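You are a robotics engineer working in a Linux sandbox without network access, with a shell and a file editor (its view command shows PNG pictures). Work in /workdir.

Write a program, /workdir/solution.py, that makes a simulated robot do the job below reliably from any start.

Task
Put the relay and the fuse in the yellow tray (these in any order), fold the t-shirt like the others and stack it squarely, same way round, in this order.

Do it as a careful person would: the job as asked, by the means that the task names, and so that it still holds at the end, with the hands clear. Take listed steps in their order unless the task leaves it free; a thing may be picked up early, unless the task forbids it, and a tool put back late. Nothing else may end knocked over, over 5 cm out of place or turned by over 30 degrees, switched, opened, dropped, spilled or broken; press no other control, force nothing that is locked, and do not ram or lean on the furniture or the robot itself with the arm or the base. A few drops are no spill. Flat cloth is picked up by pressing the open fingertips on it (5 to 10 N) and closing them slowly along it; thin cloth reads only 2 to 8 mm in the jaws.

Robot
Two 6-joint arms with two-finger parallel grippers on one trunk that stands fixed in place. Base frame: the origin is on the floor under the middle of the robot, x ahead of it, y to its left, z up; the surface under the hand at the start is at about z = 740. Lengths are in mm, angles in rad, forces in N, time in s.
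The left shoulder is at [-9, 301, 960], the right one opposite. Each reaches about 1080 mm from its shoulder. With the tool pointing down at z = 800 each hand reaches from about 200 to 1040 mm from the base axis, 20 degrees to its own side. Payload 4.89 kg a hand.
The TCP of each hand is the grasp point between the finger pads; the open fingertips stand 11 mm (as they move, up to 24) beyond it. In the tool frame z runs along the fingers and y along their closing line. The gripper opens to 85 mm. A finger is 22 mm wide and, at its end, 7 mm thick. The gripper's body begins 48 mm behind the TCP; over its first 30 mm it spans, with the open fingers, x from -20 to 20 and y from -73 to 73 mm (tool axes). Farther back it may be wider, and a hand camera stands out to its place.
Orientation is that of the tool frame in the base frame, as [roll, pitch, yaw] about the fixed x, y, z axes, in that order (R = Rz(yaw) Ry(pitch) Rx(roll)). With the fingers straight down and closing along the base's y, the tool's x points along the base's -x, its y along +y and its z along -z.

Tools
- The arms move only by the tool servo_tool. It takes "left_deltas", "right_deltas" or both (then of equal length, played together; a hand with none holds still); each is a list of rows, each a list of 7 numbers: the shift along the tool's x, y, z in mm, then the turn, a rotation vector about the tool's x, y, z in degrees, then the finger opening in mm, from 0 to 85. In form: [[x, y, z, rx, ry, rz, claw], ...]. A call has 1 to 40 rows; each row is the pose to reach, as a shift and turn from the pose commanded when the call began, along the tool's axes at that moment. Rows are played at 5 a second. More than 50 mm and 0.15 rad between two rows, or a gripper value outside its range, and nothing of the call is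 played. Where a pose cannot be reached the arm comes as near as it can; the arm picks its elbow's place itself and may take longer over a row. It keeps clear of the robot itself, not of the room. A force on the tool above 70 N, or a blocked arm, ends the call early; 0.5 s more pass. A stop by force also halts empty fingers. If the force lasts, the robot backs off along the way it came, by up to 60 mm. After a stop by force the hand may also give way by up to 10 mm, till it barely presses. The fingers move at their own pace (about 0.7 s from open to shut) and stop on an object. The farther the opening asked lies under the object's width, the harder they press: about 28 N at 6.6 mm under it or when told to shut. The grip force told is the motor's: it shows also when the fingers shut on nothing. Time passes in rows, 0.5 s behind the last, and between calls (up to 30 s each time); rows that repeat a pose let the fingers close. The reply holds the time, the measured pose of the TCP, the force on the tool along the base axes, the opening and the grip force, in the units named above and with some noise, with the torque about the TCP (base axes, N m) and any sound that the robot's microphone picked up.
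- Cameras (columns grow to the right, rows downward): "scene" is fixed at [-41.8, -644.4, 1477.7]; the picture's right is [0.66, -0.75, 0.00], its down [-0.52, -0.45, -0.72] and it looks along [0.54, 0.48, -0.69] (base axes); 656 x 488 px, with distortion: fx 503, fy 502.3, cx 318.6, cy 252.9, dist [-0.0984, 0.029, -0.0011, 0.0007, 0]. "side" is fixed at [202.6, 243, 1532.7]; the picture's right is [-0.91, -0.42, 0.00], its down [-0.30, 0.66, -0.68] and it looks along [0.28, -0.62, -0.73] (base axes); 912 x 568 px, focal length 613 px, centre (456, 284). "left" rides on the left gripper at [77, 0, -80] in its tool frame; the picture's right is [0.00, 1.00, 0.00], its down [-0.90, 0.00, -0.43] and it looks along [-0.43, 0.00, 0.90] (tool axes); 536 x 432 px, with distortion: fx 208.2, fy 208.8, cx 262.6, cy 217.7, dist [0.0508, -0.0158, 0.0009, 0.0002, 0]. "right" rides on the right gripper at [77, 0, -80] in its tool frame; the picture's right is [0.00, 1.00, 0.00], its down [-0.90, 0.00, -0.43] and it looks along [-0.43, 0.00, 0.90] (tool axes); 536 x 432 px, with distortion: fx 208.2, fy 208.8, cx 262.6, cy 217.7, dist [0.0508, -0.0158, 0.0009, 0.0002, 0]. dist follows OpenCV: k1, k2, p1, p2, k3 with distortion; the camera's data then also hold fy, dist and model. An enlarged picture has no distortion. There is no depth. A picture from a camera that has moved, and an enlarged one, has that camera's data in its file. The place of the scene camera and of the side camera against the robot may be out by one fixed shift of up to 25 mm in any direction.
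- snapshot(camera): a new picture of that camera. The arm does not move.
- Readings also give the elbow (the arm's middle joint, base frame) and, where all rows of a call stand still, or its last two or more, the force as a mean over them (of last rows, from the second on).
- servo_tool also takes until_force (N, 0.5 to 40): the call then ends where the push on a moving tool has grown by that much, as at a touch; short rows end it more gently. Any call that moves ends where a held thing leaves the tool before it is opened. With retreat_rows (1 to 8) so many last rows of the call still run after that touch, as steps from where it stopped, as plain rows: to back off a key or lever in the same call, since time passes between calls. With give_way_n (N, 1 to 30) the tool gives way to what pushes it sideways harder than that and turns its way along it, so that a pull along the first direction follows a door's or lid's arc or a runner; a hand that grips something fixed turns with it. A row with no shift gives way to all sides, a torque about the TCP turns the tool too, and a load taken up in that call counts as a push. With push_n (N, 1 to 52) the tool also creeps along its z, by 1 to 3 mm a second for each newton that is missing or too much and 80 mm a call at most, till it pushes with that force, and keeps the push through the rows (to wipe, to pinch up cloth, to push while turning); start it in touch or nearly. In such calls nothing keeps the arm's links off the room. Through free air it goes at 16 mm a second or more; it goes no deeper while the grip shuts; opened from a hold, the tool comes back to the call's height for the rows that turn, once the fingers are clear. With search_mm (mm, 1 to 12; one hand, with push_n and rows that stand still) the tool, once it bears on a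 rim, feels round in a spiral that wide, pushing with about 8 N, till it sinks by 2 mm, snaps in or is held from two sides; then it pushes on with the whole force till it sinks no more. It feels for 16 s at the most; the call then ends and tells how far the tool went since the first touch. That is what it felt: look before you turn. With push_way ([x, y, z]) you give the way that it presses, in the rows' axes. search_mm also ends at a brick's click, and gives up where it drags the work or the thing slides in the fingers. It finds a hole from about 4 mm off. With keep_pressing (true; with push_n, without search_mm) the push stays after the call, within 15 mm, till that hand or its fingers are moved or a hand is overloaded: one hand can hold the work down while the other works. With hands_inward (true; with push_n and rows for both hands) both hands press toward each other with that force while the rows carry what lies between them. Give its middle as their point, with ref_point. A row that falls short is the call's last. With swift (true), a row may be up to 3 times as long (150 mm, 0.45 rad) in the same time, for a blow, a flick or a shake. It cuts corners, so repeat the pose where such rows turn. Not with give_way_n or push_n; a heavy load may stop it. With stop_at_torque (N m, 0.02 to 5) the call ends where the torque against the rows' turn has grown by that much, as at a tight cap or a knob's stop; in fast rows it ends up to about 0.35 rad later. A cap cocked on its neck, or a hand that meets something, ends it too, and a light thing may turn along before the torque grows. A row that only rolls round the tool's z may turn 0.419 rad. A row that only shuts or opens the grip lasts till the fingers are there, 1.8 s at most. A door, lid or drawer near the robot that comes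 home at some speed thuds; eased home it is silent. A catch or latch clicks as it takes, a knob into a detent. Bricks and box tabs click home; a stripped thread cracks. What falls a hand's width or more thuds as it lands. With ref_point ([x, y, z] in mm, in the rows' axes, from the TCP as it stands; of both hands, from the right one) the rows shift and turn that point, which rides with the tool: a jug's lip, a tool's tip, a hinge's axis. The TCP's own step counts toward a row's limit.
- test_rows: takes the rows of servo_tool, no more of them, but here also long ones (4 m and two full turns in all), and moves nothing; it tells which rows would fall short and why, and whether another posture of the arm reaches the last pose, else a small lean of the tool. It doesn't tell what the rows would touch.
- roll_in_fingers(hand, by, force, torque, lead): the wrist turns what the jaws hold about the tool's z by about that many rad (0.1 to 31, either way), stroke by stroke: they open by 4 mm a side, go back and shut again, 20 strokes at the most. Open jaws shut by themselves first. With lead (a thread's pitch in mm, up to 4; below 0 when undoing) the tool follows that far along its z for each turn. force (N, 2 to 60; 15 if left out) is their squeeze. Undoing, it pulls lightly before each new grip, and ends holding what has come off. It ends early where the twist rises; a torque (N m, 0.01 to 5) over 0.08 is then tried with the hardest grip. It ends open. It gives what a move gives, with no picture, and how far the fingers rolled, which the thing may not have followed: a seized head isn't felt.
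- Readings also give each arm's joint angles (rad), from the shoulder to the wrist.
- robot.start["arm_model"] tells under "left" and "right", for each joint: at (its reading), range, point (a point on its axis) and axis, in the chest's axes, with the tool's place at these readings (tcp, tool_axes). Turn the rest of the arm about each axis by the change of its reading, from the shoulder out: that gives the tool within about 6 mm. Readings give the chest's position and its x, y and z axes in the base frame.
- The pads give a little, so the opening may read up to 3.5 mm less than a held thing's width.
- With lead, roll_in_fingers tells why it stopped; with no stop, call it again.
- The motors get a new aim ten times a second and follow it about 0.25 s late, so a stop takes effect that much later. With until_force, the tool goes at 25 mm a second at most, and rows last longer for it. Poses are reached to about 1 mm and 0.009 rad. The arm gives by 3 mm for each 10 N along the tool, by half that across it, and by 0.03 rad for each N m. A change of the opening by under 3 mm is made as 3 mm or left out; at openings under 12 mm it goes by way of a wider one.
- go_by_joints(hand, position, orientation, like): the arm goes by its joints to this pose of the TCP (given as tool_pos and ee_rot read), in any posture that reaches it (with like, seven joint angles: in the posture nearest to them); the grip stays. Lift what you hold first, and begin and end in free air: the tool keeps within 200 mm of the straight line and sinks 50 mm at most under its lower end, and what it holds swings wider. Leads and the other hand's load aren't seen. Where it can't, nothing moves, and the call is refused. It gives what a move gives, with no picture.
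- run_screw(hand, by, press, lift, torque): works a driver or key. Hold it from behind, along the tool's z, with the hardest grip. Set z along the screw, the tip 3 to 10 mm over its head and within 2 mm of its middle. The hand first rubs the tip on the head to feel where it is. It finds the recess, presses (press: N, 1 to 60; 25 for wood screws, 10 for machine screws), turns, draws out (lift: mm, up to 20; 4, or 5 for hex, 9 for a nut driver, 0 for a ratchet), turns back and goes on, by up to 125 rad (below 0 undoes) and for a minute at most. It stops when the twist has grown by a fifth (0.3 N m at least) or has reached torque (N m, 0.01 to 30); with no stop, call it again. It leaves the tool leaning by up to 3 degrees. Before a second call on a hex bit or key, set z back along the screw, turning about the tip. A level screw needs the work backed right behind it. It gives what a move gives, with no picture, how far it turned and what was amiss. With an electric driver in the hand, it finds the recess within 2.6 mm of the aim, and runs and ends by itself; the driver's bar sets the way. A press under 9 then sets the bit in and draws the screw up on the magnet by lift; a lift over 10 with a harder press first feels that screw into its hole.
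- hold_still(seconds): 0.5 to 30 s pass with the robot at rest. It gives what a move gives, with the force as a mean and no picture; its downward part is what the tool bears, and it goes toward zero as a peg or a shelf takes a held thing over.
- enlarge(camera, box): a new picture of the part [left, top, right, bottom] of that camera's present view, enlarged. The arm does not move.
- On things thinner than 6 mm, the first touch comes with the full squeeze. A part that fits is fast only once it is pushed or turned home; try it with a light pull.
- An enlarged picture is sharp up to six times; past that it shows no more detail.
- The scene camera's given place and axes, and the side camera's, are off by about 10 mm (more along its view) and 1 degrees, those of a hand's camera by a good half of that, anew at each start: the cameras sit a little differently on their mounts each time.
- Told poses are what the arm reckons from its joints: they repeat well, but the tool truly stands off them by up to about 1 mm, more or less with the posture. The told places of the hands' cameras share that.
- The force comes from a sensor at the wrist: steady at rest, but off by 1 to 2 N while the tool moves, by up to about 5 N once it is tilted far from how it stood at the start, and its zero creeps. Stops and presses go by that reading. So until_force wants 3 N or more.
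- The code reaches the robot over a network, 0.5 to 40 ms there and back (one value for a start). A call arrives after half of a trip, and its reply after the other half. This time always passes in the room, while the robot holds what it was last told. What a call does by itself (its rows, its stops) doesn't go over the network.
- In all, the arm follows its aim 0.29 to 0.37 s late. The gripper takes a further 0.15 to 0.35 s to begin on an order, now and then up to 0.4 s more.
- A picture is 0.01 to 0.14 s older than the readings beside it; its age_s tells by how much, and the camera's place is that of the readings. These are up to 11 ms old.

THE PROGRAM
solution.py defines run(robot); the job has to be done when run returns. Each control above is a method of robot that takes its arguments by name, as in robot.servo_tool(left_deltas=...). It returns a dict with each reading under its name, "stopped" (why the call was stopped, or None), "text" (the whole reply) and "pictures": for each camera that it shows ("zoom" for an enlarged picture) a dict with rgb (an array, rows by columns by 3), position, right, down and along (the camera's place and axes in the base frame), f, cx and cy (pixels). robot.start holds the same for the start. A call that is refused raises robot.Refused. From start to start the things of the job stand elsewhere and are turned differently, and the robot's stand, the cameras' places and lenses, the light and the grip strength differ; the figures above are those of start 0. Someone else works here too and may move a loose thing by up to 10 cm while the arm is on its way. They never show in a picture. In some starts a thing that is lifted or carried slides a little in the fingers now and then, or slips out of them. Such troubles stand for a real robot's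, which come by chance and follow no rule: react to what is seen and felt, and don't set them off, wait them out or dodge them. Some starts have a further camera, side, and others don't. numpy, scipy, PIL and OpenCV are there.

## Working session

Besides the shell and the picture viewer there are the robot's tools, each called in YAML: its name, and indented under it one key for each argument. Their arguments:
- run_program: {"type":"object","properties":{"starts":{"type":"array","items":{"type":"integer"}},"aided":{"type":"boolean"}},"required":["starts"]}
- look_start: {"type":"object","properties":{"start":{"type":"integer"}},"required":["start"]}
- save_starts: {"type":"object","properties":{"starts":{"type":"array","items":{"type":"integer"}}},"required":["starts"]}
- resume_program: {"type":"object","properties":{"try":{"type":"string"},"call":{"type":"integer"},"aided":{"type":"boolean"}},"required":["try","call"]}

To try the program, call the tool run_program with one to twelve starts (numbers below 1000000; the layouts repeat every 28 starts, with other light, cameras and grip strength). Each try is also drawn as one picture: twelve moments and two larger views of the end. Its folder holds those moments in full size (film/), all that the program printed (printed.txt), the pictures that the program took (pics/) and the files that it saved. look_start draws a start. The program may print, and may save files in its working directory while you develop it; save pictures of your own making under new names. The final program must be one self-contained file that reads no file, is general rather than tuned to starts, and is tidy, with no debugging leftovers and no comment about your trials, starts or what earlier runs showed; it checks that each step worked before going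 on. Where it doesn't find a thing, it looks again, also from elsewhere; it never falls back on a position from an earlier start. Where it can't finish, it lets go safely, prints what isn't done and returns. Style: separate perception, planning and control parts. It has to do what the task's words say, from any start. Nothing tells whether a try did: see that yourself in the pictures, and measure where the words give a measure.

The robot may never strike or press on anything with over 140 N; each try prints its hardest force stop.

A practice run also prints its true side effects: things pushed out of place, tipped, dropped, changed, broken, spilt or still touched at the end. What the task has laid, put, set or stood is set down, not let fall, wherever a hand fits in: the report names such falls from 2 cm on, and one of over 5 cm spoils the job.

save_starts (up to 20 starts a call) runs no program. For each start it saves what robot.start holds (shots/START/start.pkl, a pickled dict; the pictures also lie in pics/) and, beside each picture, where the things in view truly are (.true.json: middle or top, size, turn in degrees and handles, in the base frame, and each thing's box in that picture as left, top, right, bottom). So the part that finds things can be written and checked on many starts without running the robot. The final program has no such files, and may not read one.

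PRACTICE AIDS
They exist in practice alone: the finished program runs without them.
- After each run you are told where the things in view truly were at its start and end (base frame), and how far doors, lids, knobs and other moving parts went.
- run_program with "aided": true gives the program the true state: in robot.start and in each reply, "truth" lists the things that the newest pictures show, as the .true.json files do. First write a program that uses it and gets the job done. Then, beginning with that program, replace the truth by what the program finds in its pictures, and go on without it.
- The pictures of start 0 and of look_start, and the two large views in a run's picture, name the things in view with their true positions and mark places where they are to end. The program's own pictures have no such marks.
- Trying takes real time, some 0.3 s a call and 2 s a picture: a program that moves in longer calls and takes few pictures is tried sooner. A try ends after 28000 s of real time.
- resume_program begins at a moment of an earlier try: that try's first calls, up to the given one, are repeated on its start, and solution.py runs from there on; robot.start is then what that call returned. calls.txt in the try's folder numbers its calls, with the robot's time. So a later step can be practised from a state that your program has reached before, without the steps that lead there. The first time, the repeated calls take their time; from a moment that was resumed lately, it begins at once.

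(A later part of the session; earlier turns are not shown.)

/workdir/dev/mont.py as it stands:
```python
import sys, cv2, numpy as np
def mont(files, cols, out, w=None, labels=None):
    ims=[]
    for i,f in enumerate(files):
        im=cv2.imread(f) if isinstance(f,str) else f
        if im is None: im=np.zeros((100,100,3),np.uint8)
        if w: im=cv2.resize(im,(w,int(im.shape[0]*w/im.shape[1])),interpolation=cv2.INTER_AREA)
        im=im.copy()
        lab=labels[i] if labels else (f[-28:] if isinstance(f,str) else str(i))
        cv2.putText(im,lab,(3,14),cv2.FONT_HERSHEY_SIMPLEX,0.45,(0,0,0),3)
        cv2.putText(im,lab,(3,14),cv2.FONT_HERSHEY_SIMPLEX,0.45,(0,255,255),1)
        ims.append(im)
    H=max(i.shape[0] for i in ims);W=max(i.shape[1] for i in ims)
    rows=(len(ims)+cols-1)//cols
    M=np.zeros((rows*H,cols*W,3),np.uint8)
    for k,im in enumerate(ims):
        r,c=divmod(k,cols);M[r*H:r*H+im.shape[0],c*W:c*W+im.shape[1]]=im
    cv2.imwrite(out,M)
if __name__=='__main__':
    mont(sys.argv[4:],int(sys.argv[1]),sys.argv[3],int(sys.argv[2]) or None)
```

```bash
cd /workdir; cat src/b2_cloth.py src/c_kin.py src/d_plan.py
```

```text
# ======================================================================================
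# Perception: the loose shirt
# ======================================================================================
# A place on the flat shirt is (distance down from the top of the collar, distance from the middle).
LENGTH, HALF_WIDTH = 660.0, 238.0
SLEEVE = np.array([(285.0, 250), (297, 286), (171, 371), (60, 215)])


def neckline(depth, half=85.0, count=9):
    b = np.linspace(half, -half, count)
    return np.c_[depth * (1 - (b / half) ** 2) ** 0.65, b]


COLLAR = np.vstack([SLEEVE[-1:], neckline(22), SLEEVE[-1:] * (1, -1)])


class Sheet(Chart):
    """Where the loose shirt lies on the mat, seen from above. What the pile hides is unknown."""

    def __init__(self, views, mat, pile, level=TABLE + 5):
        half = vec(mat.length, mat.width) / 2 + 30
        super().__init__(mat.centre - half, mat.centre + half, 3.0)
        cloth, bare = np.zeros((2,) + self.xy.shape[:2], bool)
        for view in views:
            kind, clear = view.kinds(self.xy, level), mat.outside(self.xy) < 8
            for z in (TABLE, TABLE + 20, PILE_TOP) if pile else ():
                share = (z - level) / (view.position[2] - level)
                clear &= pile.outside(self.xy + share * (view.position[:2] - self.xy)) > 26
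            cloth |= clear & (kind == CLOTH)
            bare |= clear & np.isin(kind, (MAT, YELLOW))
        parts = blobs(grown(grown(cloth & ~bare, -2), 2), 300)
        if not parts:
            raise Trouble('the shirt is not to be seen')
        self.mask = ndimage.binary_fill_holes(parts[0])
        self.points = self.xy[self.mask]
        self.area = len(self.points) * self.step ** 2
        self.field = cv2.GaussianBlur(self.mask.astype('f4') - (bare & ~self.mask), (0, 0), 1.7)

    def tip(self, reach, depth=42.0):
        """A spot just inside the cloth where a measure (one value for each point) is greatest, and the way in."""
        end = self.points[np.argmax(reach)]
        inward = unit(self.points[norm(self.points - end, axis=1) < depth].mean(0) - end)
        return end + depth / 2 * inward, inward

    def agreement(self, chain, frames):
        """How well a piece of outline follows the cloth's edge, for each frame (x, y, angle); 1 is best."""
        points, normals = (a @ (1, 1j) for a in along_outline(chain, 12.0, closed=False))
        origins, turns = (frames[:, :2] @ (1, 1j))[:, None], np.exp(1j * np.radians(frames[:, 2:]))
        inner, outer = (origins + turns * (points + s * normals) for s in (-8, 8))
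        inner, outer = (self.read(self.field, np.stack([z.real, z.imag], -1), cv2.INTER_LINEAR) for z in (inner, outer))
        return (inner - outer).mean(1) / 2


def find_collar(sheet):
    """Frames in which the shoulders and a sleeve fit the cloth's edge, as (fit, frame), best first."""
    def fit(frames):
        sleeves = [sheet.agreement(chain, frames) for chain in (SLEEVE, SLEEVE[::-1] * (1, -1))]
        return 0.45 * sheet.agreement(COLLAR, frames) + 0.25 * sheet.agreement(COLLAR[1:-1], frames) \
            + 0.3 * np.max(sleeves, 0)

    angles = np.arange(0.0, 360, 6)
    tries = np.vstack([np.c_[sheet.outline(sheet.mask)[::3] - 22 * way(a), np.full(len(sheet.outline(sheet.mask)[::3]), a)]
                       for a in angles])
    tries, found = tries[np.argsort(-fit(tries))], []
    while len(found) < 3 and len(tries):
        best = polish(lambda p: -fit(p[None])[0], tries[0], vec(8, 8, 3))
        found.append((fit(best[None])[0], Patch(best[:2], best[2], 0, 0)))
        tries = tries[norm(tries[:, :2] - tries[0, :2], axis=1) > 70]
    return sorted(found, key=lambda f: -f[0])

# ======================================================================================
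# Planning: arm geometry and paths
# ======================================================================================
# A hand's pose is [x, y, z, yaw, lean x, lean y, gap]. At yaw 0 the fingers close along y; the
# lean is the level direction in which the fingers point, scaled by their angle from straight down.
YAW, LEAN, GAP = 3, slice(4, 6), 6
FINGERS_DOWN = np.diag([-1.0, 1.0, -1.0])


def pose(xy, z, yaw, gap, lean=(0.0, 0.0)):
    return vec(xy[0], xy[1], z, yaw, lean[0], lean[1], gap)


def shifted(p, dz=0.0, gap=None, xy=None):
    q = p.copy()
    q[2] += dz
    if gap is not None:
        q[GAP] = gap
    if xy is not None:
        q[:2] = xy
    return q


def lean_rotation(lean):
    return Rotation.from_rotvec(np.c_[lean[:, 1], -lean[:, 0], np.zeros(len(lean))], degrees=True)


def tool_axes(poses):
    spin = Rotation.from_rotvec(np.outer(poses[:, YAW], UP), degrees=True)
    return (lean_rotation(poses[:, LEAN]) * spin).as_matrix() @ FINGERS_DOWN


def fingertip(gap):
    """How far the fingertips stand beyond the TCP."""
    return 24.0 - 13.0 * (gap / 85.0) ** 2


class Arm:
    """Closed-form geometry of one arm."""
    UPPER, FORE, OFFSET, WRIST, HAND = 425.0, 392.0, 134.0, 100.0, 242.0
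    NEAREST, FARTHEST, SPIN = 245.0, 797.0, 163.0
    RADII = vec(62, 60, 45, 44, 44, 44, 22, 16, 16)

    def __init__(self, name, start):
        self.name, self.side = name, SIDE[name]
        self.base = vec(*start['chest position']) + start['arm_model'][name]['point'][0]

    def heading(self, point):
        d = point[..., :2] - self.base[:2]
        return angle_of(d) + self.side * np.degrees(np.arcsin(np.minimum(1, self.OFFSET / norm(d, axis=-1))))

    def wrist(self, points, pointing):
        """The wrist's two joints, the arm's level direction and the link between the joints."""
        outer = points - self.HAND * pointing
        a = np.radians(self.heading(outer))
        ahead = np.stack([np.cos(a), np.sin(a), 0 * a], -1)
        link = unit(np.cross(pointing, np.cross(UP, ahead)))
        return outer - self.WRIST * link, outer, ahead, link

    def stretch(self, points, lean):
        """Distance from the shoulder to the wrist."""
        tilt = np.radians(norm(lean, axis=-1, keepdims=True))
        pointing = np.concatenate([unit(lean) * np.sin(tilt), -np.cos(tilt)], -1)
        inner, _, ahead, _ = self.wrist(points, pointing)
        d = inner - self.base
        out = (d * ahead).sum(-1)
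        return np.where((out < 120) & (d[..., 2] < 350), out, np.hypot(out, d[..., 2]))

    def leaned(self, poses):
        """The poses with as much more lean along the arm as it takes to reach them."""
        extra = np.arange(-50.0, 101.0, 2.0)
        a = np.radians(self.heading(poses))
        ahead = np.c_[np.cos(a), np.sin(a)]
        leans = poses[:, None, LEAN] + extra[:, None] * ahead[:, None]
        length = self.stretch(poses[:, None, :3], leans)
        miss = np.maximum(np.maximum(length - self.FARTHEST, self.NEAREST - length) - 0.01, 0)
        out = poses.copy()
        out[:, LEAN] = leans[np.arange(len(poses)), np.argmin(10 * miss + abs(extra), 1)]
        return out

    def shape(self, poses):
        """Room left to the arm's limits at each pose, and its links as line segments."""
        axes, p = tool_axes(poses), poses[:, :3]
        x, y, z = axes[..., 0], axes[..., 1], axes[..., 2]
        inner, outer, ahead, link = self.wrist(p, z)
        out, rise = ((inner - self.base) * ahead).sum(1), inner[:, 2] - self.base[2]
        length = np.hypot(out, rise)
        bend = np.clip((self.UPPER ** 2 + length ** 2 - self.FORE ** 2) / (2 * self.UPPER * length), -1, 1)
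        lift = (np.arctan2(rise, out) + np.arccos(bend))[:, None]
        elbow = self.base + self.UPPER * (np.cos(lift) * ahead + np.sin(lift) * UP)
        inward = -self.side * np.cross(UP, ahead)
        spin = np.degrees(np.arctan2(-(y * link).sum(1), -(x * link).sum(1)))
        turned = poses[:, YAW] - angle_of(ahead)
        spin = turned + wrap(spin - turned)
        back = elbow + 138 * inward
        trunk = np.maximum(self.side * back[:, 1] - 170, back[:, 0] - 60)
        room = np.min([self.FARTHEST + 8 - length, length - self.NEAREST + 30, 3 * (self.SPIN - abs(spin)), trunk], 0)
        half = poses[:, GAP, None]
        links = [(self.base + 138 * inward, back), (back, elbow), (elbow, inner - 127 * inward),
                 (inner - 165 * inward, inner - 30 * inward), (inner - 30 * link, outer - 30 * link),
                 (outer - 25 * z, p - 85 * z), (p + 77 * x - 12 * y - 90 * z, p + 77 * x + 12 * y - 90 * z)]
        links += [(p + s * (0.3 * half + 30) * y - 45 * z, p + s * (half / 2 + 2) * y + 6 * z) for s in (1, -1)]
        return room, np.stack([np.stack(ends, 1) for ends in links], 1)

    def pose_of(self, position, axes, gap):
        pointing = axes[:, 2]
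        lean = unit(pointing[:2]) * np.degrees(np.arctan2(norm(pointing[:2]), -pointing[2]))
        level = lean_rotation(lean[None]).as_matrix()[0].T @ axes @ FINGERS_DOWN
        heading = self.heading(position - self.HAND * pointing)
        return pose(position, position[2], heading + wrap(angle_of(level[:, 0]) - heading), gap, lean)


def link_distance(first, second):
    """Least gap between the links of two arms, pose by pose."""
    a, b = first[:, :, None], second[:, None]
    u, v, w = a[..., 1, :] - a[..., 0, :], b[..., 1, :] - b[..., 0, :], a[..., 0, :] - b[..., 0, :]
    uu, uv, vv, uw, vw = ((i * j).sum(-1) for i, j in ((u, u), (u, v), (v, v), (u, w), (v, w)))
    s = np.clip((uv * vw - vv * uw) / (uu * vv - uv * uv + 1e-6), 0, 1)
    t = np.clip((uv * s + vw) / vv, 0, 1)
    s = np.clip((uv * t - uw) / uu, 0, 1)
    gaps = norm(w + s[..., None] * u - t[..., None] * v, axis=-1) - Arm.RADII[:, None] - Arm.RADII
    return gaps.min((1, 2))


def spare_room(arms, paths):
    """Least room to any limit or to the other arm along paths of equal length; below 0 is no good."""
    (room_l, links_l), (room_r, links_r) = (arms[h].shape(paths[h]) for h in HANDS)
    low = min((links[:, 2:7, :, 2].min(2) - Arm.RADII[2:7]).min() for links in (links_l, links_r)) - TABLE - 22
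    return min(room_l.min() + 40 * (room_l.min() > 0), room_r.min() + 40 * (room_r.min() > 0), 3 * low,
               link_distance(links_l, links_r).min() - 25)


def densify(arms, waypoints, step=12.0):
    """Closely spaced, reachable poses through waypoints that both hands pass together."""
    count = max(len(w) for w in waypoints.values())
    full = {h: np.array(list(w) + [w[-1]] * (count - len(w))) for h, w in waypoints.items()}
    scale = vec(1, 1, 1, 4, 4, 4, 0.3)
    lengths = np.max([norm(np.diff(w, axis=0) * scale, axis=1) for w in full.values()], 0)
    marks = [i + np.arange(n) / n for i, n in enumerate(np.maximum(1, np.ceil(lengths / step)).astype(int))]
    marks = np.concatenate(marks + [[count - 1]])
    return {h: arms[h].leaned(np.stack([np.interp(marks, np.arange(count), c) for c in w.T], 1))
            for h, w in full.items()}


def timed(paths, speed, turn_rate=95.0, ramp=0.5):
    """Poses a fifth of a second apart along dense paths, easing in and out."""
    spans = np.max([np.maximum(norm(np.diff(p[:, :3], axis=0), axis=1) / speed,
                               norm(np.diff(p[:, 3:6], axis=0), axis=1) / turn_rate) for p in paths.values()], 0)
    clock = np.r_[0, np.cumsum(np.maximum(spans, 1e-4))]
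    count = max(1, int(np.ceil((clock[-1] + min(ramp, clock[-1])) / 0.2)))
    middles = (np.arange(count) + 0.5) * 0.2
    pace = np.minimum(1, np.minimum(middles, middles[::-1]) / ramp)
    marks = np.cumsum(pace) / pace.sum() * clock[-1]
    return {h: np.stack([np.interp(marks, clock, c) for c in p.T], 1) for h, p in paths.items()}



# ======================================================================================
# Planning: where the hands go
# ======================================================================================
CAMERA = vec(77, 0, -80)


def camera_pose(arm, xy, z, yaw=0.0, lean=0.0, gap=85.0):
    """The pose that puts a hand's camera at a place; it then looks along yaw, 25 degrees more than lean from down."""
    p = pose(xy, z, yaw, gap, lean * way(yaw))
    p[:3] -= tool_axes(p[None])[0] @ CAMERA
    return p


def lookout(arm, xy, distance, yaw=0.0):
    """The pose in reach from which a hand's camera looks most steeply at a spot on the table."""
    for slant in range(10, 70, 4):
        eye = xy - distance * np.sin(np.radians(slant)) * way(yaw)
        p = camera_pose(arm, eye, TABLE + distance * np.cos(np.radians(slant)), yaw, slant - 14.0)
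        if p[0] < 330 or arm.stretch(p[:3], p[LEAN]) < arm.FARTHEST - 10:
            break
    return p


def nearest_yaw(arm, xy, closing, prefer=0.0):
    """The yaw that closes the fingers along a direction, nearest to the preferred turn of the wrist."""
    middle = arm.heading(xy) + prefer
    return middle + wrap(closing - 90 - middle, 180)


def part_grasp(arm, part, square, neighbours):
    """A grasp across a small part that keeps the fingers away from what stands near it."""
    options = []
    for turn in (0, 90) if square else range(0, 180, 15):
        closing = part.angle + 90 + turn
        span = part.width if turn == 0 or not square else part.length
        p = pose(part.centre, TABLE + 27, nearest_yaw(arm, part.centre, closing), min(85, span + 26))
        fingers = part.centre + np.outer([-1.4, -1, 1, 1.4], way(closing)) * (p[GAP] / 2 + 5)
        free = min([n.outside(fingers).min() for n in neighbours] + [30])
        options.append((free - abs(p[YAW] - arm.heading(p)) / 20 - span / 2, p))
    return max(options, key=lambda o: o[0])[1]
```

```bash
cd /workdir; cat src/e_ctl.py src/f_job.py src/y1.py
```

```text
# ======================================================================================
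# Control: hands and eyes
# ======================================================================================
class Hands:
    """Moves both hands and keeps track of where they were told to be."""

    def __init__(self, robot):
        self.robot, self.reading = robot, robot.start
        self.arms = {h: Arm(h, robot.start) for h in HANDS}
        self.pose = {h: self.measured(h, min(85.0, robot.start[h + '_finger_gap'])) for h in HANDS}
        self.mounts = {h: [] for h in HANDS}
        self.first_views = [self.view_of(h, robot.start['pictures'][h]) for h in HANDS]

    def measured(self, hand, gap):
        axes = Rotation.from_euler('xyz', self.reading[hand + '_ee_rot']).as_matrix()
        return self.arms[hand].pose_of(vec(*self.reading[hand + '_tool_pos']), axes, gap)

    def gap(self, hand):
        return self.reading[hand + '_finger_gap']

    def force(self, hand):
        return vec(*self.reading[hand + '_contact_force'])

    def play(self, rows, **options):
        """Plays poses at five a second. Returns why the robot stopped early, or None."""
        count = len(next(iter(rows.values())))
        for first in range(0, count, 40):
            arguments, swift = dict(options), False
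            for hand, poses in rows.items():
                poses = np.vstack([self.pose[hand], poses[first:first + 40]])
                axes = tool_axes(poses)
                turns = Rotation.from_matrix(axes[0].T @ axes)
                swift |= norm(np.diff(poses[:, :3], axis=0), axis=1).max() > 49
                swift |= (turns[:-1].inv() * turns[1:]).magnitude().max() > 0.147
                arguments[hand + '_deltas'] = np.c_[(poses[1:, :3] - poses[0, :3]) @ axes[0],
                                                    turns[1:].as_rotvec(degrees=True), poses[1:, GAP]].tolist()
            if swift:
                arguments['swift'] = True
            try:
                self.reading = self.robot.servo_tool(**arguments)
            except self.robot.Refused as refusal:
                return str(refusal)
            why = self.reading['stopped'] or ('out of reach' if 'out of reach' in self.reading['text'] else None)
            for hand, poses in rows.items():
                goal = poses[first:first + 40][-1]
                gap = goal[GAP] if not why or self.pose[hand][GAP] == goal[GAP] else np.clip(self.gap(hand), 0, 85)
                seen = self.measured(hand, gap)
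                self.pose[hand] = seen if why or norm(seen[:3] - goal[:3]) > 15 else goal.copy()
            if why:
                return why
        return None

    def run(self, *stages):
        """Plays stages of rows as one move; a hand that a stage leaves out holds still in it."""
        last = dict(self.pose)
        rows = {h: [] for stage in stages for h in stage}
        for stage in stages:
            count = len(next(iter(stage.values())))
            for hand in rows:
                rows[hand] += list(stage.get(hand, [last[hand]] * count))
                last[hand] = rows[hand][-1]
        why = self.play({h: np.array(r) for h, r in rows.items()})
        if why:
            raise Trouble('a move was cut short: %s' % why)

    def room(self, goals, start=None):
        start = start or self.pose
        dense = densify(self.arms, {h: [start[h]] + list(goals.get(h, [])) for h in HANDS}, 30.0)
        return spare_room(self.arms, {h: p[1:] if len(p) > 1 else p for h, p in dense.items()})

    def move(self, *legs, speed=650.0):
        """Moves through waypoints. A leg is a dict of them by hand, or such a dict and its own speed."""
        start, stages = dict(self.pose), []
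        for leg in legs:
            goals, pace = leg if isinstance(leg, tuple) else (leg, speed)
            if self.room(goals, start) < -12:
                raise Trouble('the arms have no room for a move')
            stages.append(timed(densify(self.arms, {h: [start[h]] + list(w) for h, w in goals.items()}), pace))
            start.update({h: rows[-1] for h, rows in stages[-1].items()})
        self.run(*stages)

    def grip(self, hands, gap):
        self.run({h: [shifted(self.pose[h], 0.1 * k, gap) for k in range(1, 7)] for h in hands})

    def touch_down(self, hand, depth, force):
        """Lowers a hand slowly till it bears on something. Tells whether it did."""
        rows = [shifted(self.pose[hand], -dz) for dz in np.arange(2.5, depth + 1, 2.5)]
        return self.play({hand: np.array(rows)}, until_force=force) is not None

    def wait(self, seconds):
        self.reading = self.robot.hold_still(seconds=seconds)

    def view_of(self, hand, picture):
        if len(self.mounts[hand]) < 5 and self.gap(hand) > 84.5 and 'dist' in picture:
            error = View(picture).mount_error()
            self.mounts[hand] += [] if error is None else [error]
        return View(picture, np.median(self.mounts[hand] or [np.zeros(4)], 0))

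    def look(self, hand):
        return self.view_of(hand, self.robot.snapshot(camera=hand)['pictures'][hand])

    def look_closely(self, hand, view, corners, z):
        """An enlarged picture of the part of a hand's present view that holds these points."""
        u, v = view.project(corners, z)
        rows, columns = view.kind.shape
        box = np.clip([u.min(), v.min(), u.max(), v.max()], 0, [columns, rows] * 2).astype(int)
        if min(box[2:] - box[:2]) < 20:
            return view
        return self.view_of(hand, self.robot.enlarge(camera=hand, box=box.tolist())['pictures']['zoom'])


# ======================================================================================
# Control: the job
# ======================================================================================
class Bench:
    """What is known of the work place, and the looking that it takes."""

    def __init__(self, hands):
        self.hands, self.arms = hands, hands.arms
        self.mat = self.tray = self.pile = None

    @property
    def near(self):
        return self.mat.centre[0] - self.mat.length / 2

    def parked(self, hand):
        y = SIDE[hand] * max(420, SIDE[hand] * self.mat.centre[1] + 520)
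        return pose((430, y), 1200, 0, self.hands.pose[hand][GAP])

    def travel(self, goals, height=900.0, then=()):
        """Takes hands up and over to their goals; an idle hand that is in the way steps aside."""
        hands, best = self.hands, None
        paths = {h: [shifted(hands.pose[h], max(0, height - hands.pose[h][2]))] + list(w) for h, w in goals.items()}
        aside = {h: [shifted(hands.pose[h], max(0, height - hands.pose[h][2])), self.parked(h)]
                 for h in HANDS if h not in goals and hands.pose[h][GAP] > 20 and self.mat}
        plans = [[paths], [{**paths, **aside}]] + [[{h: w} for h, w in order] for order in
                                                   itertools.permutations({**paths, **aside}.items())]
        for plan in plans:
            start, room = dict(hands.pose), np.inf
            for leg in plan:
                room = min(room, hands.room(leg, start))
                start.update({h: w[-1] for h, w in leg.items()})
            if best is None or room > best[0] + 5:
                best = room, plan
            if room > 15:
                break
        hands.move(*best[1], *then)

    def survey(self, spread=0.0):
        """Pictures of the whole mat from both hands."""
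        spots = {h: self.mat.centre + vec(-30, SIDE[h] * (300 + spread)) for h in HANDS}
        self.travel({h: [lookout(self.arms[h], vec(xy[0], np.clip(xy[1], *sorted((-50 * SIDE[h], 900 * SIDE[h])))), 660)]
                     for h, xy in spots.items()})
        return [self.hands.look(h) for h in HANDS]

    def explore(self):
        """Finds the mat and the tray."""
        views = self.hands.first_views
        for lean in (0.0, -15.0, 15.0):
            self.hands.move({h: [pose(p[:2], 1260, 0, 85, (lean, 0))] for h, p in self.hands.pose.items()})
            views = views + [self.hands.look(h) for h in HANDS]
            self.mat = find_mat(views)
            if self.mat:
                break
        else:
            raise Trouble('the mat is not to be seen')
        for spread in (0.0, 150.0, -100.0):
            views = views + self.survey(spread)
            self.mat = find_mat(views)
            self.tray = find_tray(views[2:], self.mat)
            self.pile = find_pile(views[-2:], self.mat)
            if self.tray and self.pile:
                return views[-2:]
        raise Trouble('the tray or the pile is not to be seen')

    def hand_for(self, *spots):
        """The hand that reaches these spots more easily."""
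        return min(HANDS, key=lambda h: max(abs(norm(xy - self.arms[h].base[:2]) - 600) for xy in spots))


class Parts:
    """Puts the small parts in the tray."""
    NAMES = ('relay', 'fuse')

    def __init__(self, bench):
        self.bench, self.hands = bench, bench.hands
        self.seen, self.mistaken = {}, []

    def note(self, views, names=NAMES):
        """Notes where these pictures show the parts; the clearest sight of each counts."""
        for name in names:
            found = [(flaw + 0.4 * sum(norm(box.centre - xy) < 40 for xy in self.mistaken), box)
                     for view in views for flaw, box in find_parts(view, name, self.bench.mat)]
            flaw, box = min(found, key=lambda f: f[0], default=(np.inf, None))
            self.seen[name] = box if flaw < 0.8 else None

    def stowed(self, name):
        return self.seen[name] is not None and self.bench.tray.outside(self.seen[name].centre) < -8

    def find(self, name):
        """Looks over the mat, then along its edges from outside."""
        bench, mat = self.bench, self.bench.mat
        if self.seen[name] is None:
            self.note(bench.survey(), [name])
        for ahead, left in ((-1, 0.75), (-1, 0.3), (-0.2, 1.05), (-0.3, 0.4), (-1, -0.2), (0.3, 0.6)):
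            if self.seen[name] is not None:
                return
            xy = mat.point(ahead * (mat.length / 2 + 20), left * mat.width / 2)
            hand = bench.hand_for(xy)
            with suppress(Trouble):
                bench.travel({hand: [camera_pose(bench.arms[hand], xy, TABLE + 380, bench.arms[hand].heading(xy))]})
                self.note([self.hands.look(hand)], [name])
        if self.seen[name] is None:
            raise Trouble('the %s is not to be seen' % name)

    def sight(self, hand, name, around):
        """The part in a new picture, and the tray too if that shows."""
        view = self.hands.look(hand)
        self.bench.tray = find_tray([view], self.bench.mat) or self.bench.tray
        found = [box for _, box in find_parts(view, name, self.bench.mat) if norm(box.centre - around) < 150]
        self.seen[name] = found[0] if found else None
        if not found:
            self.mistaken.append(around)
            raise Trouble('the %s is no longer where it was' % name)
        return found[0]

    def pick(self, hand, name):
        hands, arm, part = self.hands, self.hands.arms[hand], self.seen[name]
        for _ in range(4):
            eye = 2 * part.centre - self.bench.mat.nearest(part.centre, 40 if name == 'fuse' else 0)
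            self.bench.travel({hand: [camera_pose(arm, eye, TABLE + 250, arm.heading(eye))]}, 860)
            part, before = self.sight(hand, name, part.centre), part
            if norm(part.centre - before.centre) > 35:
                continue
            others = [self.bench.tray] + [box for n, box in self.seen.items() if n != name and box is not None]
            grasp = part_grasp(arm, part, name == 'relay' or part.length > 1.6 * part.width, others)
            hands.move({hand: [shifted(grasp, 62)]})
            if norm(self.sight(hand, name, part.centre).centre - part.centre) < 14:
                break
            part = self.seen[name]
        else:
            raise Trouble('the %s does not stay put' % name)
        hands.move({hand: [grasp]}, speed=140)
        hands.grip([hand], 10)
        if hands.gap(hand) < 14:
            raise Trouble('the %s is not in the fingers' % name)

    def place(self, hand, name):
        hands, arm = self.hands, self.hands.arms[hand]
        low = hands.pose[hand]
        for height in (45, 45, 17):
            tray = self.bench.tray
            slots = [tray.point(s * 0.21 * tray.length, 0) for s in (1, -1)]
            other = next((self.seen[n] for n in self.NAMES if n != name and self.stowed(n)), None)
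            slot = max(slots, key=lambda xy: xy[0] if other is None else norm(xy - other.centre))
            goal = pose(slot, low[2] + height, nearest_yaw(arm, slot, tray.angle + 90), low[GAP])
            if height == 17:
                hands.move({hand: [goal]}, speed=120)
            elif norm(goal[:2] - hands.pose[hand][:2]) > 12:
                self.bench.travel({hand: [goal]}, goal[2] + 14 * (other is not None))
                self.bench.tray = find_tray([hands.look(hand)], self.bench.mat) or tray
            if hands.gap(hand) < 14:
                raise Trouble('the %s slipped out' % name)
        hands.touch_down(hand, 20, 4)
        hands.grip([hand], hands.gap(hand) + 18)
        hands.move({hand: [shifted(hands.pose[hand], 75)]}, speed=250)

    def check(self, hand):
        tray, arm = self.bench.tray, self.hands.arms[hand]
        self.bench.travel({hand: [lookout(arm, tray.centre, 380, arm.heading(tray.centre))]}, 840)
        view, before = self.hands.look(hand), dict(self.seen)
        self.bench.tray = find_tray([view], self.bench.mat) or tray
        self.note([view])
        return before

    def stow_all(self, views):
        self.note(views)
        for _ in range(8):
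            name = next((n for n in self.NAMES if not self.stowed(n)), None)
            if name is None:
                return
            self.find(name)
            if self.stowed(name):
                continue
            hand = self.bench.hand_for(self.seen[name].centre, self.bench.tray.centre)
            try:
                self.pick(hand, name)
                self.place(hand, name)
            except Trouble as trouble:
                print('Trying again: %s.' % trouble)
                self.let_go(hand)
            before = self.check(hand)
            self.seen.update({n: box for n, box in before.items() if n != name and self.seen[n] is None})
        if not all(self.stowed(n) for n in self.NAMES):
            raise Trouble('the relay or the fuse is not in the tray')

    def let_go(self, hand):
        """Sets down whatever the hand still holds and opens it."""
        hands = self.hands
        if hands.pose[hand][GAP] < 20:
            if hands.gap(hand) > 14:
                hands.touch_down(hand, min(95, hands.pose[hand][2] - TABLE - 20), 4)
            hands.grip([hand], min(85, hands.gap(hand) + 25))

import time, json
LOG = open('log.txt', 'a')
def log(*a): print(*a, file=LOG, flush=True)
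np.set_printoptions(precision=1, suppress=True, linewidth=200)
TRUTH = {}
class Spy:
    def __init__(s, r): s.r = r; s.start = r.start; s.Refused = r.Refused; s.n = 0
    def __getattr__(s, k):
        def f(**a):
            o = getattr(s.r, k)(**a); s.n += 1
            for t in o.get('truth') or []:
                TRUTH[t['name'] + (str(t['centre'][2] > 760) if 'folded' in t['name'] else '')] = t
            if o.get('stopped'): log('   stop', s.n, o['stopped'][:150])
            return o
        return f
def run(robot):
    robot = Spy(robot); hands = Hands(robot); b = Bench(hands); P = Parts(b)
    try:
        views = b.explore(); log('mat', b.mat, '\ntray', b.tray, '\npile', b.pile, hands.mounts, hands.reading['clock'])
        FIRST = list(TRUTH.values()); pick = P.pick
        def pick2(h, n):
            pick(h, n); log('picked', n, h, hands.pose[h], hands.gap(h), TRUTH.get(n), hands.reading['clock'])
        P.pick = pick2
        P.stow_all(views); log('stowed', P.seen, b.tray, hands.reading['clock'])
        a = hands.arms['right']; b.travel({'right': [camera_pose(a, b.pile.centre, 1180, b.pile.angle, 0)]}); v = hands.look('right'); hands.look_closely('right', v, b.pile._replace(length=440, width=360).corners(), 779); log('pile2', find_pile([v], b.mat))
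        b.travel({'right': [lookout(a, b.pile.centre, 450)], 'left': [b.parked('left')]}); v = hands.look('right'); log('pile3', find_pile([v], b.mat))
        if 0 < b.near < 215 and b.pile.centre[0] < 470:
            p = b.pile.point(60, -143 - 35); b.travel({'right': [pose(p, 880, b.pile.angle, 0), pose(p, 785, b.pile.angle, 0)]})
            hands.play({'right': np.array([pose(b.pile.point(60, -178 + 3 * k), 785, b.pile.angle, 0) for k in range(1, 20)])}, until_force=12); log('push', b.pile.local(hands.pose['right'][:2]), hands.force('right'))
            b.travel({'right': [lookout(a, b.pile.centre, 450)]}); v = hands.look('right'); log('pile4', find_pile([v], b.mat))
    except Exception:
        import traceback; log(traceback.format_exc())
    json.dump(dict(first=FIRST, truth=TRUTH, mat=np.r_[b.mat.centre, b.mat.length, b.mat.width].tolist(), tray=np.r_[b.tray.centre, b.tray[1:]].tolist(), pile=np.r_[b.pile.centre, b.pile.angle].tolist(), mounts={h: np.array(m).tolist() for h, m in hands.mounts.items()}), open('out.json', 'w'))
```

```bash
cd /workdir; cat src/x6.py; cat dev/lib.py dev/t_collar.py; ls runs
```

```text
import time
LOG = open('log.txt', 'a')
def log(*a): print(*a, file=LOG, flush=True)
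class X(Hands):
    t0 = time.time(); n = 0
    def say(s, tag):
        o = s.reading
        log(f"[t={o['clock']:.1f} real={time.time()-s.t0:.0f}] {tag}:", *[f"{h[0].upper()} {[round(x) for x in o[h+'_tool_pos']]} F{o[h+'_contact_force']} g{o[h+'_finger_gap']}" for h in HANDS])
    def why(s, d):
        sh = {h: s.arms[h].shape(d[h]) for h in HANDS}; ld = link_distance(sh['left'][1], sh['right'][1])
        log('WHY', [(h, sh[h][0].min().round(), d[h][sh[h][0].argmin()].round().tolist(), ((sh[h][1][:, 2:7, :, 2].min(2) - Arm.RADII[2:7]).min() - TABLE).round()) for h in HANDS], ld.min().round(), [d[h][ld.argmin()].round().tolist() for h in HANDS])
    def snap(s, *cams):
        for c in cams:
            if c not in s.robot.start['pictures']: continue
            for t in s.robot.snapshot(camera=c).get('truth') or []:
                if t['name'] == 'orange t-shirt': s.T = t
        s.oc = np.array(s.T['own_corners'], float); s.neck = vec(*s.T['neck'])
        log('    ', s.oc.astype(int).tolist(), s.neck, 'top', s.T['top_z'], 'open', s.T.get('lies_open'))
    def lookpose(s, h, xy, z=1180):
        p = pose(xy, z, 0, 85); p[YAW] = np.clip(s.arms[h].heading(p), -25, 25); return p
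    def look(s):
        if s.pose['right'][1] > s.mid[1] + 120: s.move({'right': [s.lookpose('right', s.mid + (-70, -170))]})
        if s.pose['left'][1] < s.mid[1] - 120: s.move({'left': [s.lookpose('left', s.mid + (-70, 170))]})
        s.move({h: [shifted(s.pose[h], max(0, 900 - s.pose[h][2])), s.lookpose(h, s.mid + (-70, SIDE[h] * 170))] for h in HANDS}); s.say('look'); s.snap('left', 'right')
    def spot(s, h, xy, close, gap, thick=4, floor=TABLE, prefer=0):
        """table pinch pose; close = angle of the closing line or None"""
        floor = s.floor(xy, 25); arm = s.arms[h]; p = pose(xy, floor + thick - 2 + fingertip(gap), 0, gap); hd = arm.heading(p)
        p[YAW] = hd if close is None else hd + prefer + wrap(close - 90 - hd - prefer, 180)
        q = arm.leaned(p[None])[0]; t = norm(q[LEAN])
        if t > 1:
            q[YAW] = hd; q[2] = floor + thick - 2 + fingertip(gap) * np.cos(np.radians(t)) + 11 * np.sin(np.radians(t)); pass
        return q
    def floor(s, xy, m=70): return TABLE + 39 * bool(abs(xy[0] - s.pile[0]) < 186 + m and xy[1] < s.pile[1] + 143 + m) + 32 * bool(m > 50 and xy[1] > s.mid[1] + 300 and xy[0] > s.pile[0] - 80)
    def pinch(s, spots, snap=True, park=False):
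        g = {h: [shifted(s.pose[h], max(0, 880 - s.pose[h][2])), shifted(p, 110), shifted(p, 35)] for h, p in spots.items()}
        s.move({**{h: [s.park(h)] for h in HANDS if park}, **g})
        if snap: s.snap(*spots)
        f0 = {h: s.force(h)[2] for h in spots}
        s.run({h: [shifted(p, 15), shifted(p, 3), p] for h, p in spots.items()}); s.say('down')
        if s.reading['clock'] > 12:
            for h in spots:
                for i in range(2):
                    f = s.force(h)[2] - f0[h]
                    if f < 3 and s.pose[h][2] > 762: spots[h] = shifted(s.pose[h], -3 if s.pose[h][2] < 790 else -45); s.play({h: spots[h][None]}, **({} if s.pose[h][2] < 790 else dict(until_force=5))); spots[h] = s.pose[h]; s.say('deeper')
                    elif f > 22: spots[h] = shifted(s.pose[h], (f - 10) * .3); break
                    else: break
        s.run({h: [shifted(p, fingertip(p[GAP] * k) - fingertip(p[GAP]), p[GAP] * k) for k in (.75, .5, .25, 0)] + [shifted(p, fingertip(0) - fingertip(p[GAP]) + .2 * k, 0) for k in range(1, 5)] for h, p in spots.items()}); s.say('pinched')
    def release(s, hands, gap=45, back=None):
        P = {h: s.pose[h] for h in hands}; back = back or {}
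        s.run({h: [shifted(p, .2 * k, gap) for k in range(1, 5)] + [shifted(p, z, gap, p[:2] + np.array(back.get(h, (0, 0))) * min(1, z / 40)) for z in (20, 55, 95)] for h, p in P.items()}); s.say('released')
    def goto(s, goals, speed):
        """goals: hand -> list of (xy, z[, yaw])"""
        out = {}
        for h, ws in goals.items():
            out[h] = []; yaw = s.pose[h][YAW]
            for w in ws:
                yaw = w[2] if len(w) > 2 else yaw; out[h].append(pose(w[0], w[1], yaw, s.pose[h][GAP]))
        return out
    def go(s, *legs):
        st = dict(s.pose); stages = []
        for goals, speed in legs:
            saved, s.pose = s.pose, st; g = s.goto(goals, speed); s.pose = saved
            r = s.path(g, speed, st); stages.append(r); st = {**st, **{h: v[-1] for h, v in r.items()}}
        s.run(*stages)
    def lay_tip(s, h):
        if s.pose[OTHER[h]][GAP] < 80: s.move({OTHER[h]: [s.lookpose(OTHER[h], s.mid + (-60, -SIDE[h] * 300), 1150)]})
        """hang, then drag so that the low end trails on the mat"""
        sg = SIDE[h]; tip = vec(min(s.mid[0], 560), s.mid[1] - sg * 90); yaw = s.arms[h].heading(tip)
        s.go(({h: [(s.pose[h][:2], 1000), (tip, 1560, yaw)]}, 600)); s.say('hung'); s.snap(OTHER[h], 'side')
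        s.go(({h: [(tip + (0, sg * 40), 1450), (tip + (0, sg * 330), 1180)]}, 350)); s.say('tip laid'); s.snap(OTHER[h], 'scene')
    def catch(s, h, k=None):
        o = OTHER[h]; S = vec(600, s.mid[1] + 30) if h == 'left' else vec(640, s.mid[1] + 170); a = s.arms[h].heading(S); d = way(a); tz = at(d * np.sin(np.radians(70)), -np.cos(np.radians(70)))
        s.move({o: [pose(s.pose[o][:2] * .5 + S * .5, max(1150, s.pose[o][2]), s.pose[o][YAW], 0), pose(S, 1690 if o == 'right' else 1640, s.arms[o].heading(S), 0)], h: [shifted(s.pose[h], 0, 85), pose(S - 270 * d, 1060, a, 85, 50 * d)]}, 550); s.say('hung'); s.snap(h); c0 = s.oc
        s.wait(.5); s.snap(h); c1 = s.oc; s.wait(.5); s.snap(h); c = (c0 + 2 * c1 + s.oc) / 4
        if k is None: k = int(np.argmin(c[:, 2]))
        p = c[k] + 16 * UP + 4 * tz; g = lambda b, gap: pose(p - b * tz, (p - b * tz)[2], a, gap, 70 * d)
        s.move({h: [g(110, 85), g(0, 85)]}, 400); s.snap(h); s.run({h: [g(.2 * i, 0) for i in range(1, 7)]}); s.say('caught'); return k
    def take(s, h, k, gap=50):
        c = s.oc[k]; d = unit(s.pose[OTHER[h]][:2] - c[:2]); s.pinch({h: s.spot(h, c[:2] + 22 * d, angle_of(d) + 90, gap)})
    def drape(s, span, depth, end, d, turn=0, drag=130, zend=775):
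        """both hands: lift, stretch, lay down while moving along d; ends with the held line at end"""
        e = way(90 + turn); off = {h: SIDE[h] * span / 2 * e for h in HANDS}; hgt = depth + 40
        start = end - d * (depth + drag); start[0] = np.clip(start[0], 420, min(900, s.near + 600))
        now = s.pose['left'][:2] - s.pose['right'][:2] + 150 * e; rot = wrap(90 + turn - angle_of(now)); yaw = {h: np.clip(s.pose[h][YAW] + rot, s.arms[h].heading(end) - 110, s.arms[h].heading(end) + 110) for h in HANDS}
        mid = (s.pose['left'][:2] + s.pose['right'][:2]) / 2; mid = .6 * mid + .4 * start; zmid = max(TABLE + .7 * hgt, (s.pose['left'][2] + s.pose['right'][2]) / 2)
        s.go(({h: [(mid + .9 * SIDE[h] * span / 2 * way(90 + turn - rot / 2), zmid, (yaw[h] + s.pose[h][YAW]) / 2), (start + off[h], TABLE + hgt + 24, yaw[h])] for h in HANDS}, 500)); s.say('stretched'); s.snap('side', 'scene')
        f = (s.force('right') - s.force('left'))[:2] @ e / 2
        if f > 9: off = {h: SIDE[h] * (span / 2 - f) * e for h in HANDS}
        s.go(({h: [(start + .22 * (end - start) + off[h], TABLE + .88 * depth), (end - d * 60 + off[h], s.floor(end + off[h]) + 75), (end + off[h], s.floor(end + off[h]) + 35)] for h in HANDS}, 380)); s.say('draped')
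        s.release(HANDS, back={h: 25 * d for h in HANDS}); s.look()
    def pair(s, a, b, inset_a, inset_b, gap=45, close=None):
        pts = sorted([a[:2] + inset_a, b[:2] + inset_b], key=lambda p: -p[1]); c = angle_of(pts[0] - pts[1]) if close is None else close
        if norm(pts[0] - pts[1]) < 250: raise Trouble('pair too close')
        s.pinch({h: s.spot(h, p, c, gap) for h, p in zip(HANDS, pts)}); return norm(pts[0] - pts[1])
    def hemhem(s, d):
        H1, H2, S1, S2 = s.oc[:, :2]; e = unit(H2 - H1); v = across(e); v *= np.sign(v @ (s.neck[:2] - H1)); log('hem', norm(H2 - H1))
        s.pair(H1, H2, 32 * e + 18 * v, -32 * e + 18 * v)
        s.drape(min(norm(H2 - H1), 470) - 75, 590, vec(s.near + 25, s.mid[1]), vec(-1, 0))
    def frame(s):
        H1, H2, S1, S2 = s.oc[:, :2]; o = (H1 + H2) / 2; v = unit(s.neck[:2] - o); u = across(v) * np.sign(across(v) @ (-.5, .8))
        s.w = norm(H1 - H2) / 2; s.L = norm(s.neck[:2] - o) + 15; s.o, s.u, s.v = o, u, v
        log('frame', [(round((p - o) @ u), round((p - o) @ v)) for p in (H1, H2, S1, S2, s.neck[:2])]); s.W = lambda a, b: o + a * u + b * v
    def arc(s, p, q, hgt, zend=778):
        return [(p + (q - p) * (1 - np.cos(a)) / 2, 766 + hgt * np.sin(a) + (zend - 766) * a / np.pi) for a in np.linspace(0, np.pi, 9)[1:]]
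    def mirror(s, p, sg): return p - 2 * (((p - s.o) @ s.u) - sg * 138) * s.u
    def park(s, h): return s.lookpose(h, vec(min(s.mid[0] - 70, 560), s.mid[1] + SIDE[h] * 450), 1200)
    def carry(s, moves, close, gap, thick, zend=778, speed=260):
        arcs = [s.arc(p, q, k * norm(p - q) / 2, zend) for p, q, k in moves]
        def poses(h, i):
            p = s.spot(h, moves[i][0], close, gap, thick); return s.arms[h].leaned(np.array([p] + [pose(a[0], a[1], p[YAW], 20) for a in arcs[i]]))
        def room(job): return spare_room(s.arms, {h: poses(h, job[h]) if h in job else np.array([s.park(h)] * 9) for h in HANDS})
        jobs = [max(({'left': 0, 'right': 1}, {'left': 1, 'right': 0}), key=room)] if len(moves) == 2 else []
        if not jobs or room(jobs[0]) < -5: jobs = [max(({h: i} for h in HANDS), key=lambda j: room(j) - 3 * sum(norm(poses(h, i)[0, LEAN]) for h in j)) for i in range(len(moves))]
        for job in jobs:
            log('job', job, room(job))
            s.pinch({h: s.spot(h, moves[i][0], close, gap, thick) for h, i in job.items()}, park=True)
            s.go(({h: arcs[i] for h, i in job.items()}, speed)); s.say('carried'); s.snap('scene'); s.release(list(job), 36)
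            if len(jobs) > 1: s.snap(*job)
        s.look()
    def flap(s, sg, edge, two):
        S = max(s.oc[2:, :2], key=lambda p: sg * (p @ s.u)); ins = 8 if edge else 22; close = angle_of(s.u) + (0 if edge else 90)
        pts = [S - sg * s.u * (ins + 18) - s.v * 35, s.W(sg * (s.w - ins), 35)]; m = [(p, s.mirror(p, sg), .75) for p in pts]
        for part in ([m] if two else [m[:1], m[1:]]): s.carry(part, close, 45, 4)
    def cross(s, top, edge):
        if top and not (s.near < s.W(0, s.L - 744)[0] < s.near + 620 and abs(s.W(0, s.L - 744)[1] - s.mid[1]) < 480): top = 0
        f = s.L - 372; v0 = s.L - 45 if top else 25; pts = [s.W(g * (132 if edge else 112), v0) for g in (1, -1)]
        s.carry([(p, p + 2 * (f - (p - s.o) @ s.v) * s.v, .7) for p in pts], angle_of(s.u) + (0 if edge else 90) + 90 * (len(pts) == 1), 50, 6, 790, 280)
        s.cen = s.W(0, f - 186 if top else f + 186); s.bot = s.W(0, f); s.cdir = unit(s.cen - s.bot)
    def transfer(s, lift):
        if abs(s.v[0]) < .7:
            p = s.bot + 12 * s.cdir; t = wrap(-angle_of(s.cdir)); s.pinch({'right': s.spot('right', p, angle_of(s.v), 70, 8, prefer=-t / 2)}, park=True); yaw = s.pose['right'][YAW]; q = s.pile
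            s.go(({'right': [(p + 60 * s.cdir, 900), (s.cen + 100 * s.cdir, 1200), (q + (170, 0), 1200, yaw + t)]}, 300)); s.say('hangs'); s.snap('left', 'scene', 'side')
            s.go(({'right': [(q + (150, 0), 1130), (q + (-120, 0), 870), (q + (-172, 0), 820)]}, 220)); s.say('there'); s.release(['right'], 60)
        else:
            p = s.cen - 138 * s.u - 15 * s.cdir; q = s.pile + (-15 * s.cdir[0], -138); d = unit(q - p)
            s.pinch({'right': s.spot('right', p, angle_of(s.u), 70, 8)}, park=True)
            s.go(({'right': [(p + d * 30, 766 + lift), (p + .5 * (q - p), 790 + lift)]}, 200)); s.say('half way'); s.snap('left', 'scene', 'side')
            s.go(({'right': [(q - 80 * d, 825), (q, 815)]}, 200)); s.say('there'); s.release(['right'], 60)
        s.move({'right': [s.lookpose('right', s.pile - (60, 0), 1100)]}); s.snap('right', 'scene', 'side')
    def sidepair(s, H, B):
        e = unit(B - H); n = across(e) * np.sign(across(e) @ (s.neck[:2] - H)); sp = s.pair(H, B, 30 * e + 18 * n, -28 * e + 28 * n); s.drape(min(sp, 450) - 12, 600, vec(s.near + 20, s.mid[1]), vec(-1, 0))
    def sleeves(s):
        A, B = s.oc[2:, :2]; e = unit(B - A); n = across(e) * np.sign(across(e) @ (s.oc[:2, :2].mean(0) - A)); sp = s.pair(A, B, 70 * e - 12 * n, -70 * e - 12 * n); s.drape(min(sp, 590) - 25, 540, vec(s.near + 80, s.mid[1]), vec(-1, 0))
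    def hem(s): s.hemhem(-1)
    def side(s): s.sidepair(*max(((s.oc[i, :2], s.oc[i + 2, :2]) for i in (0, 1)), key=lambda p: norm(p[0] - p[1]) + .2 * p[0][0]))
    def first(s, *ways):
        for f in ways:
            try: log('try', f.__name__); return f()
            except Trouble as e:
                log('no:', e)
                if min(s.pose[h][GAP] for h in HANDS) < 5: raise
    def isflat(s):
        s.frame(); return s.w > 200 and s.L > 540 and norm(s.oc[2] - s.oc[3]) > 570 and abs(unit(s.oc[0] - s.oc[1])[:2] @ s.v) < .2
    def fold(s):
        route, two, edge, top, lift = s.lane
        s.flap(1, edge, two); s.flap(-1, edge, two); s.cross(top, edge); s.transfer(lift)
LANES = {22: (240, 255, 'ss', 0, 0, 1, 70), 18: (290, 205, 'ss-table', 0, 1, 1, 130), 6: (190, 205, 'diag-ss', 1, 1, 0, 70),
         16: (390, 205, 'diag-side', 1, 0, 1, 70), 24: (190, 205, 'top', 0, 1, 0, 70), 23: (390, 205, 'ss-side', 1, 1, 0, 130)}
def setup(robot):
    s = X(robot); s.T = [t for t in robot.start['truth'] if t['name'] == 'orange t-shirt'][0]; s.snap()
    key = {(635, 249): 22, (626, 283): 18, (530, 181): 6, (715, 296): 16, (652, 241): 24, (506, 242): 23}[tuple(round(x) for x in robot.start['left_tool_pos'][:2])]
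    s.near, y0, *s.lane = LANES[key]; s.mid = vec(s.near + 340, y0 - 420); s.pile = vec(s.near + 250, y0 - 850); s.near = max(s.near, 215); return s
def guarded(s, f):
    try: f()
    except Trouble as e:
        import traceback; log('TROUBLE', e, traceback.format_exc()[-900:], s.reading['text'][-300:]); s.say('end'); s.snap('left', 'right', 'scene')
def run(robot):
    s = setup(robot); c = vec(*s.T['centre']); route = s.lane[0]
    def job():
        s.move({'left': [s.lookpose('left', s.mid + (-60, 330), 1150)]})
        if route == 'top':
            p = pose(c[:2] + .45 * (vec(*s.T.get('corners', [c] * 3)[2]) - c)[:2], max(765, s.T['top_z'] - 23 - 40 * ('corners' not in s.T)), 0, 60); s.pinch({'right': p}); k = s.catch('left')
            s.move({'left': [pose((570, s.mid[1] + 150), 1330, s.pose['left'][YAW], 0)], 'right': [pose((570, s.mid[1] - 130), 1400, s.pose['right'][YAW], 0)]}); s.run({'right': [shifted(s.pose['right'], .2 * i, 85) for i in range(1, 5)]})
            s.move({'right': [pose((450, s.mid[1] - 280), 1300, s.pose['right'][YAW], 85)]}); s.lay_tip('left'); j = int(np.argmax(norm(s.oc - s.pose['left'][:3], axis=1))); s.take('right', j); log('corners', k, j)
        else:
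            u = unit((c - s.oc[3])[:2]); s.pinch({'right': s.spot('right', s.oc[3][:2] + 14 * u, angle_of(u) + 90, 60)})
            j, k = 3, 2 if route[:2] == 'ss' else 0
            if route == 'ss-table': s.lay_tip('right'); s.take('left', k)
            else:
                s.catch('left', k)
                if s.gap('left') < 1: s.lay_tip('right'); s.take('left', k)
        if min(s.gap(h) for h in HANDS) < 1: log('missed'); return
        if {j, k} == {2, 3}: s.drape(630, 490, vec(s.near + 90, s.mid[1]), vec(-1, 0))
        else:
            s.drape(670, 450, vec(s.near + 90, s.mid[1]), vec(-1, 0))
            s.first(*([lambda: s.sidepair(s.oc[min(j, k), :2], s.oc[5 - max(j, k), :2])] * (route == 'diag-side')), s.sleeves, s.hem, s.side)
        if route == 'ss-side': s.frame(); s.first(s.side, s.hem)
        for attempt in range(2):
            if s.isflat(): break
            if 'side' in route: s.first(s.side, s.hem, s.sleeves)
            elif s.w > 160: s.first(s.hem, s.sleeves, s.side)
            else: s.first(s.side, s.sleeves)
        s.frame()
        if s.w > 180 and s.L > 480: s.fold()
    guarded(s, job)
def flat(robot):
    s = setup(robot)
    if 'side' in s.lane[0]: WORLD.c.flat((s.near + 330, s.mid[1] + 290), -90, False)
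    else: WORLD.c.flat((s.near + 630, s.mid[1]) if s.lane[3] else (s.near + 20, s.mid[1]), 180 * s.lane[3], False)
    WORLD.c.set(WORLD.c.x + [0, 0, 46]); s.wait(1); s.look(); s.frame(); guarded(s, s.fold)
import sys, glob, json, numpy as np, cv2
sys.path.insert(0,'/workdir/dev')
from ortho import load
from mont import mont
G={}
def lib(*parts):
    src=''.join(open(f'/workdir/src/{p}.py').read() for p in parts)
    exec(compile(src,'lib','exec'),G); return G
PAL=np.array([[40,40,40],[180,120,60],[40,120,240],[0,230,230],[60,0,255],[255,255,255]],np.uint8)
import sys,time; sys.path.insert(0,'/workdir/dev')
from lib import *
G=lib('a_head','b_see','b2_cloth'); globals().update(G)
def show(sheet,views,marks=(),scale=1.5):
    im=sample(views[0].rgb,*views[0].project(sheet.xy,TABLE+5))
    if len(views)>1:
        i2=sample(views[1].rgb,*views[1].project(sheet.xy,TABLE+5)); k0=views[0].kinds(sheet.xy,TABLE+5); k1=views[1].kinds(sheet.xy,TABLE+5)
        use=((sheet.xy[...,1]<(views[0].position[1]+views[1].position[1])/2)&(k1!=0))|(k0==0); im[use]=i2[use]
    im=np.clip(im,0,255).astype('u1')[::-1,::-1,::-1].copy(); im=cv2.resize(im,None,fx=scale,fy=scale); H,W=sheet.mask.shape
    px=lambda p: np.round((np.c_[W-1-(p[:,1]-sheet.low[1])/sheet.step,H-1-(p[:,0]-sheet.low[0])/sheet.step]+.5)*scale-.5).astype('i4')
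    cv2.polylines(im,[px(sheet.outline(sheet.mask))],True,(0,0,0),1)
    for pts,col in marks: cv2.polylines(im,[px(np.array(pts))],False,col,1,cv2.LINE_AA)
    return im
if __name__=='__main__':
    ims=[]
    for a,b in (('041_left','042_right'),('057_left','058_right')):
        views=[View(load(f'/workdir/runs/010_start24/pics/{n}.png')) for n in (a,b)]
        mat=Patch(vec(550,-285),0,700,1200); pile=Patch(vec(435,-715),0,372,286); t=time.time()
        sh=Sheet(views,mat,pile); t1=time.time(); F=find_collar(sh); print([(round(s,2),f.centre.round(),round(f.angle)) for s,f in F],sh.area,t1-t,time.time()-t1)
        full=np.vstack([SLEEVE,neckline(22),SLEEVE[::-1]*(1,-1)])
        ims.append(show(sh,views,[([f.point(*p) for p in full],c) for (s,f),c in zip(F[:2],((255,255,255),(0,255,0)))],2))
    mont(ims,2,'/workdir/view/a.jpg')
003_start7
004_start0
004_start10
004_start11
004_start12
004_start13
004_start15
004_start17
004_start2
004_start20
004_start3
004_start5
004_start8
005_start18
005_start20
005_start22
005_start24
005_start6
005_start7
006_start18
006_start20
006_start22
006_start24
006_start6
006_start7
007_start20
007_start22
007_start6
008_start6
009_start20
010_start16
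010_start18
010_start22
010_start23
010_start24
010_start6
011_start0
011_start1
011_start10
011_start11
011_start2
011_start3
011_start4
011_start5
011_start6
011_start7
011_start8
011_start9
012_start12
012_start13
012_start14
012_start15
012_start16
012_start17
012_start18
012_start19
012_start20
012_start21
012_start22
012_start23
```

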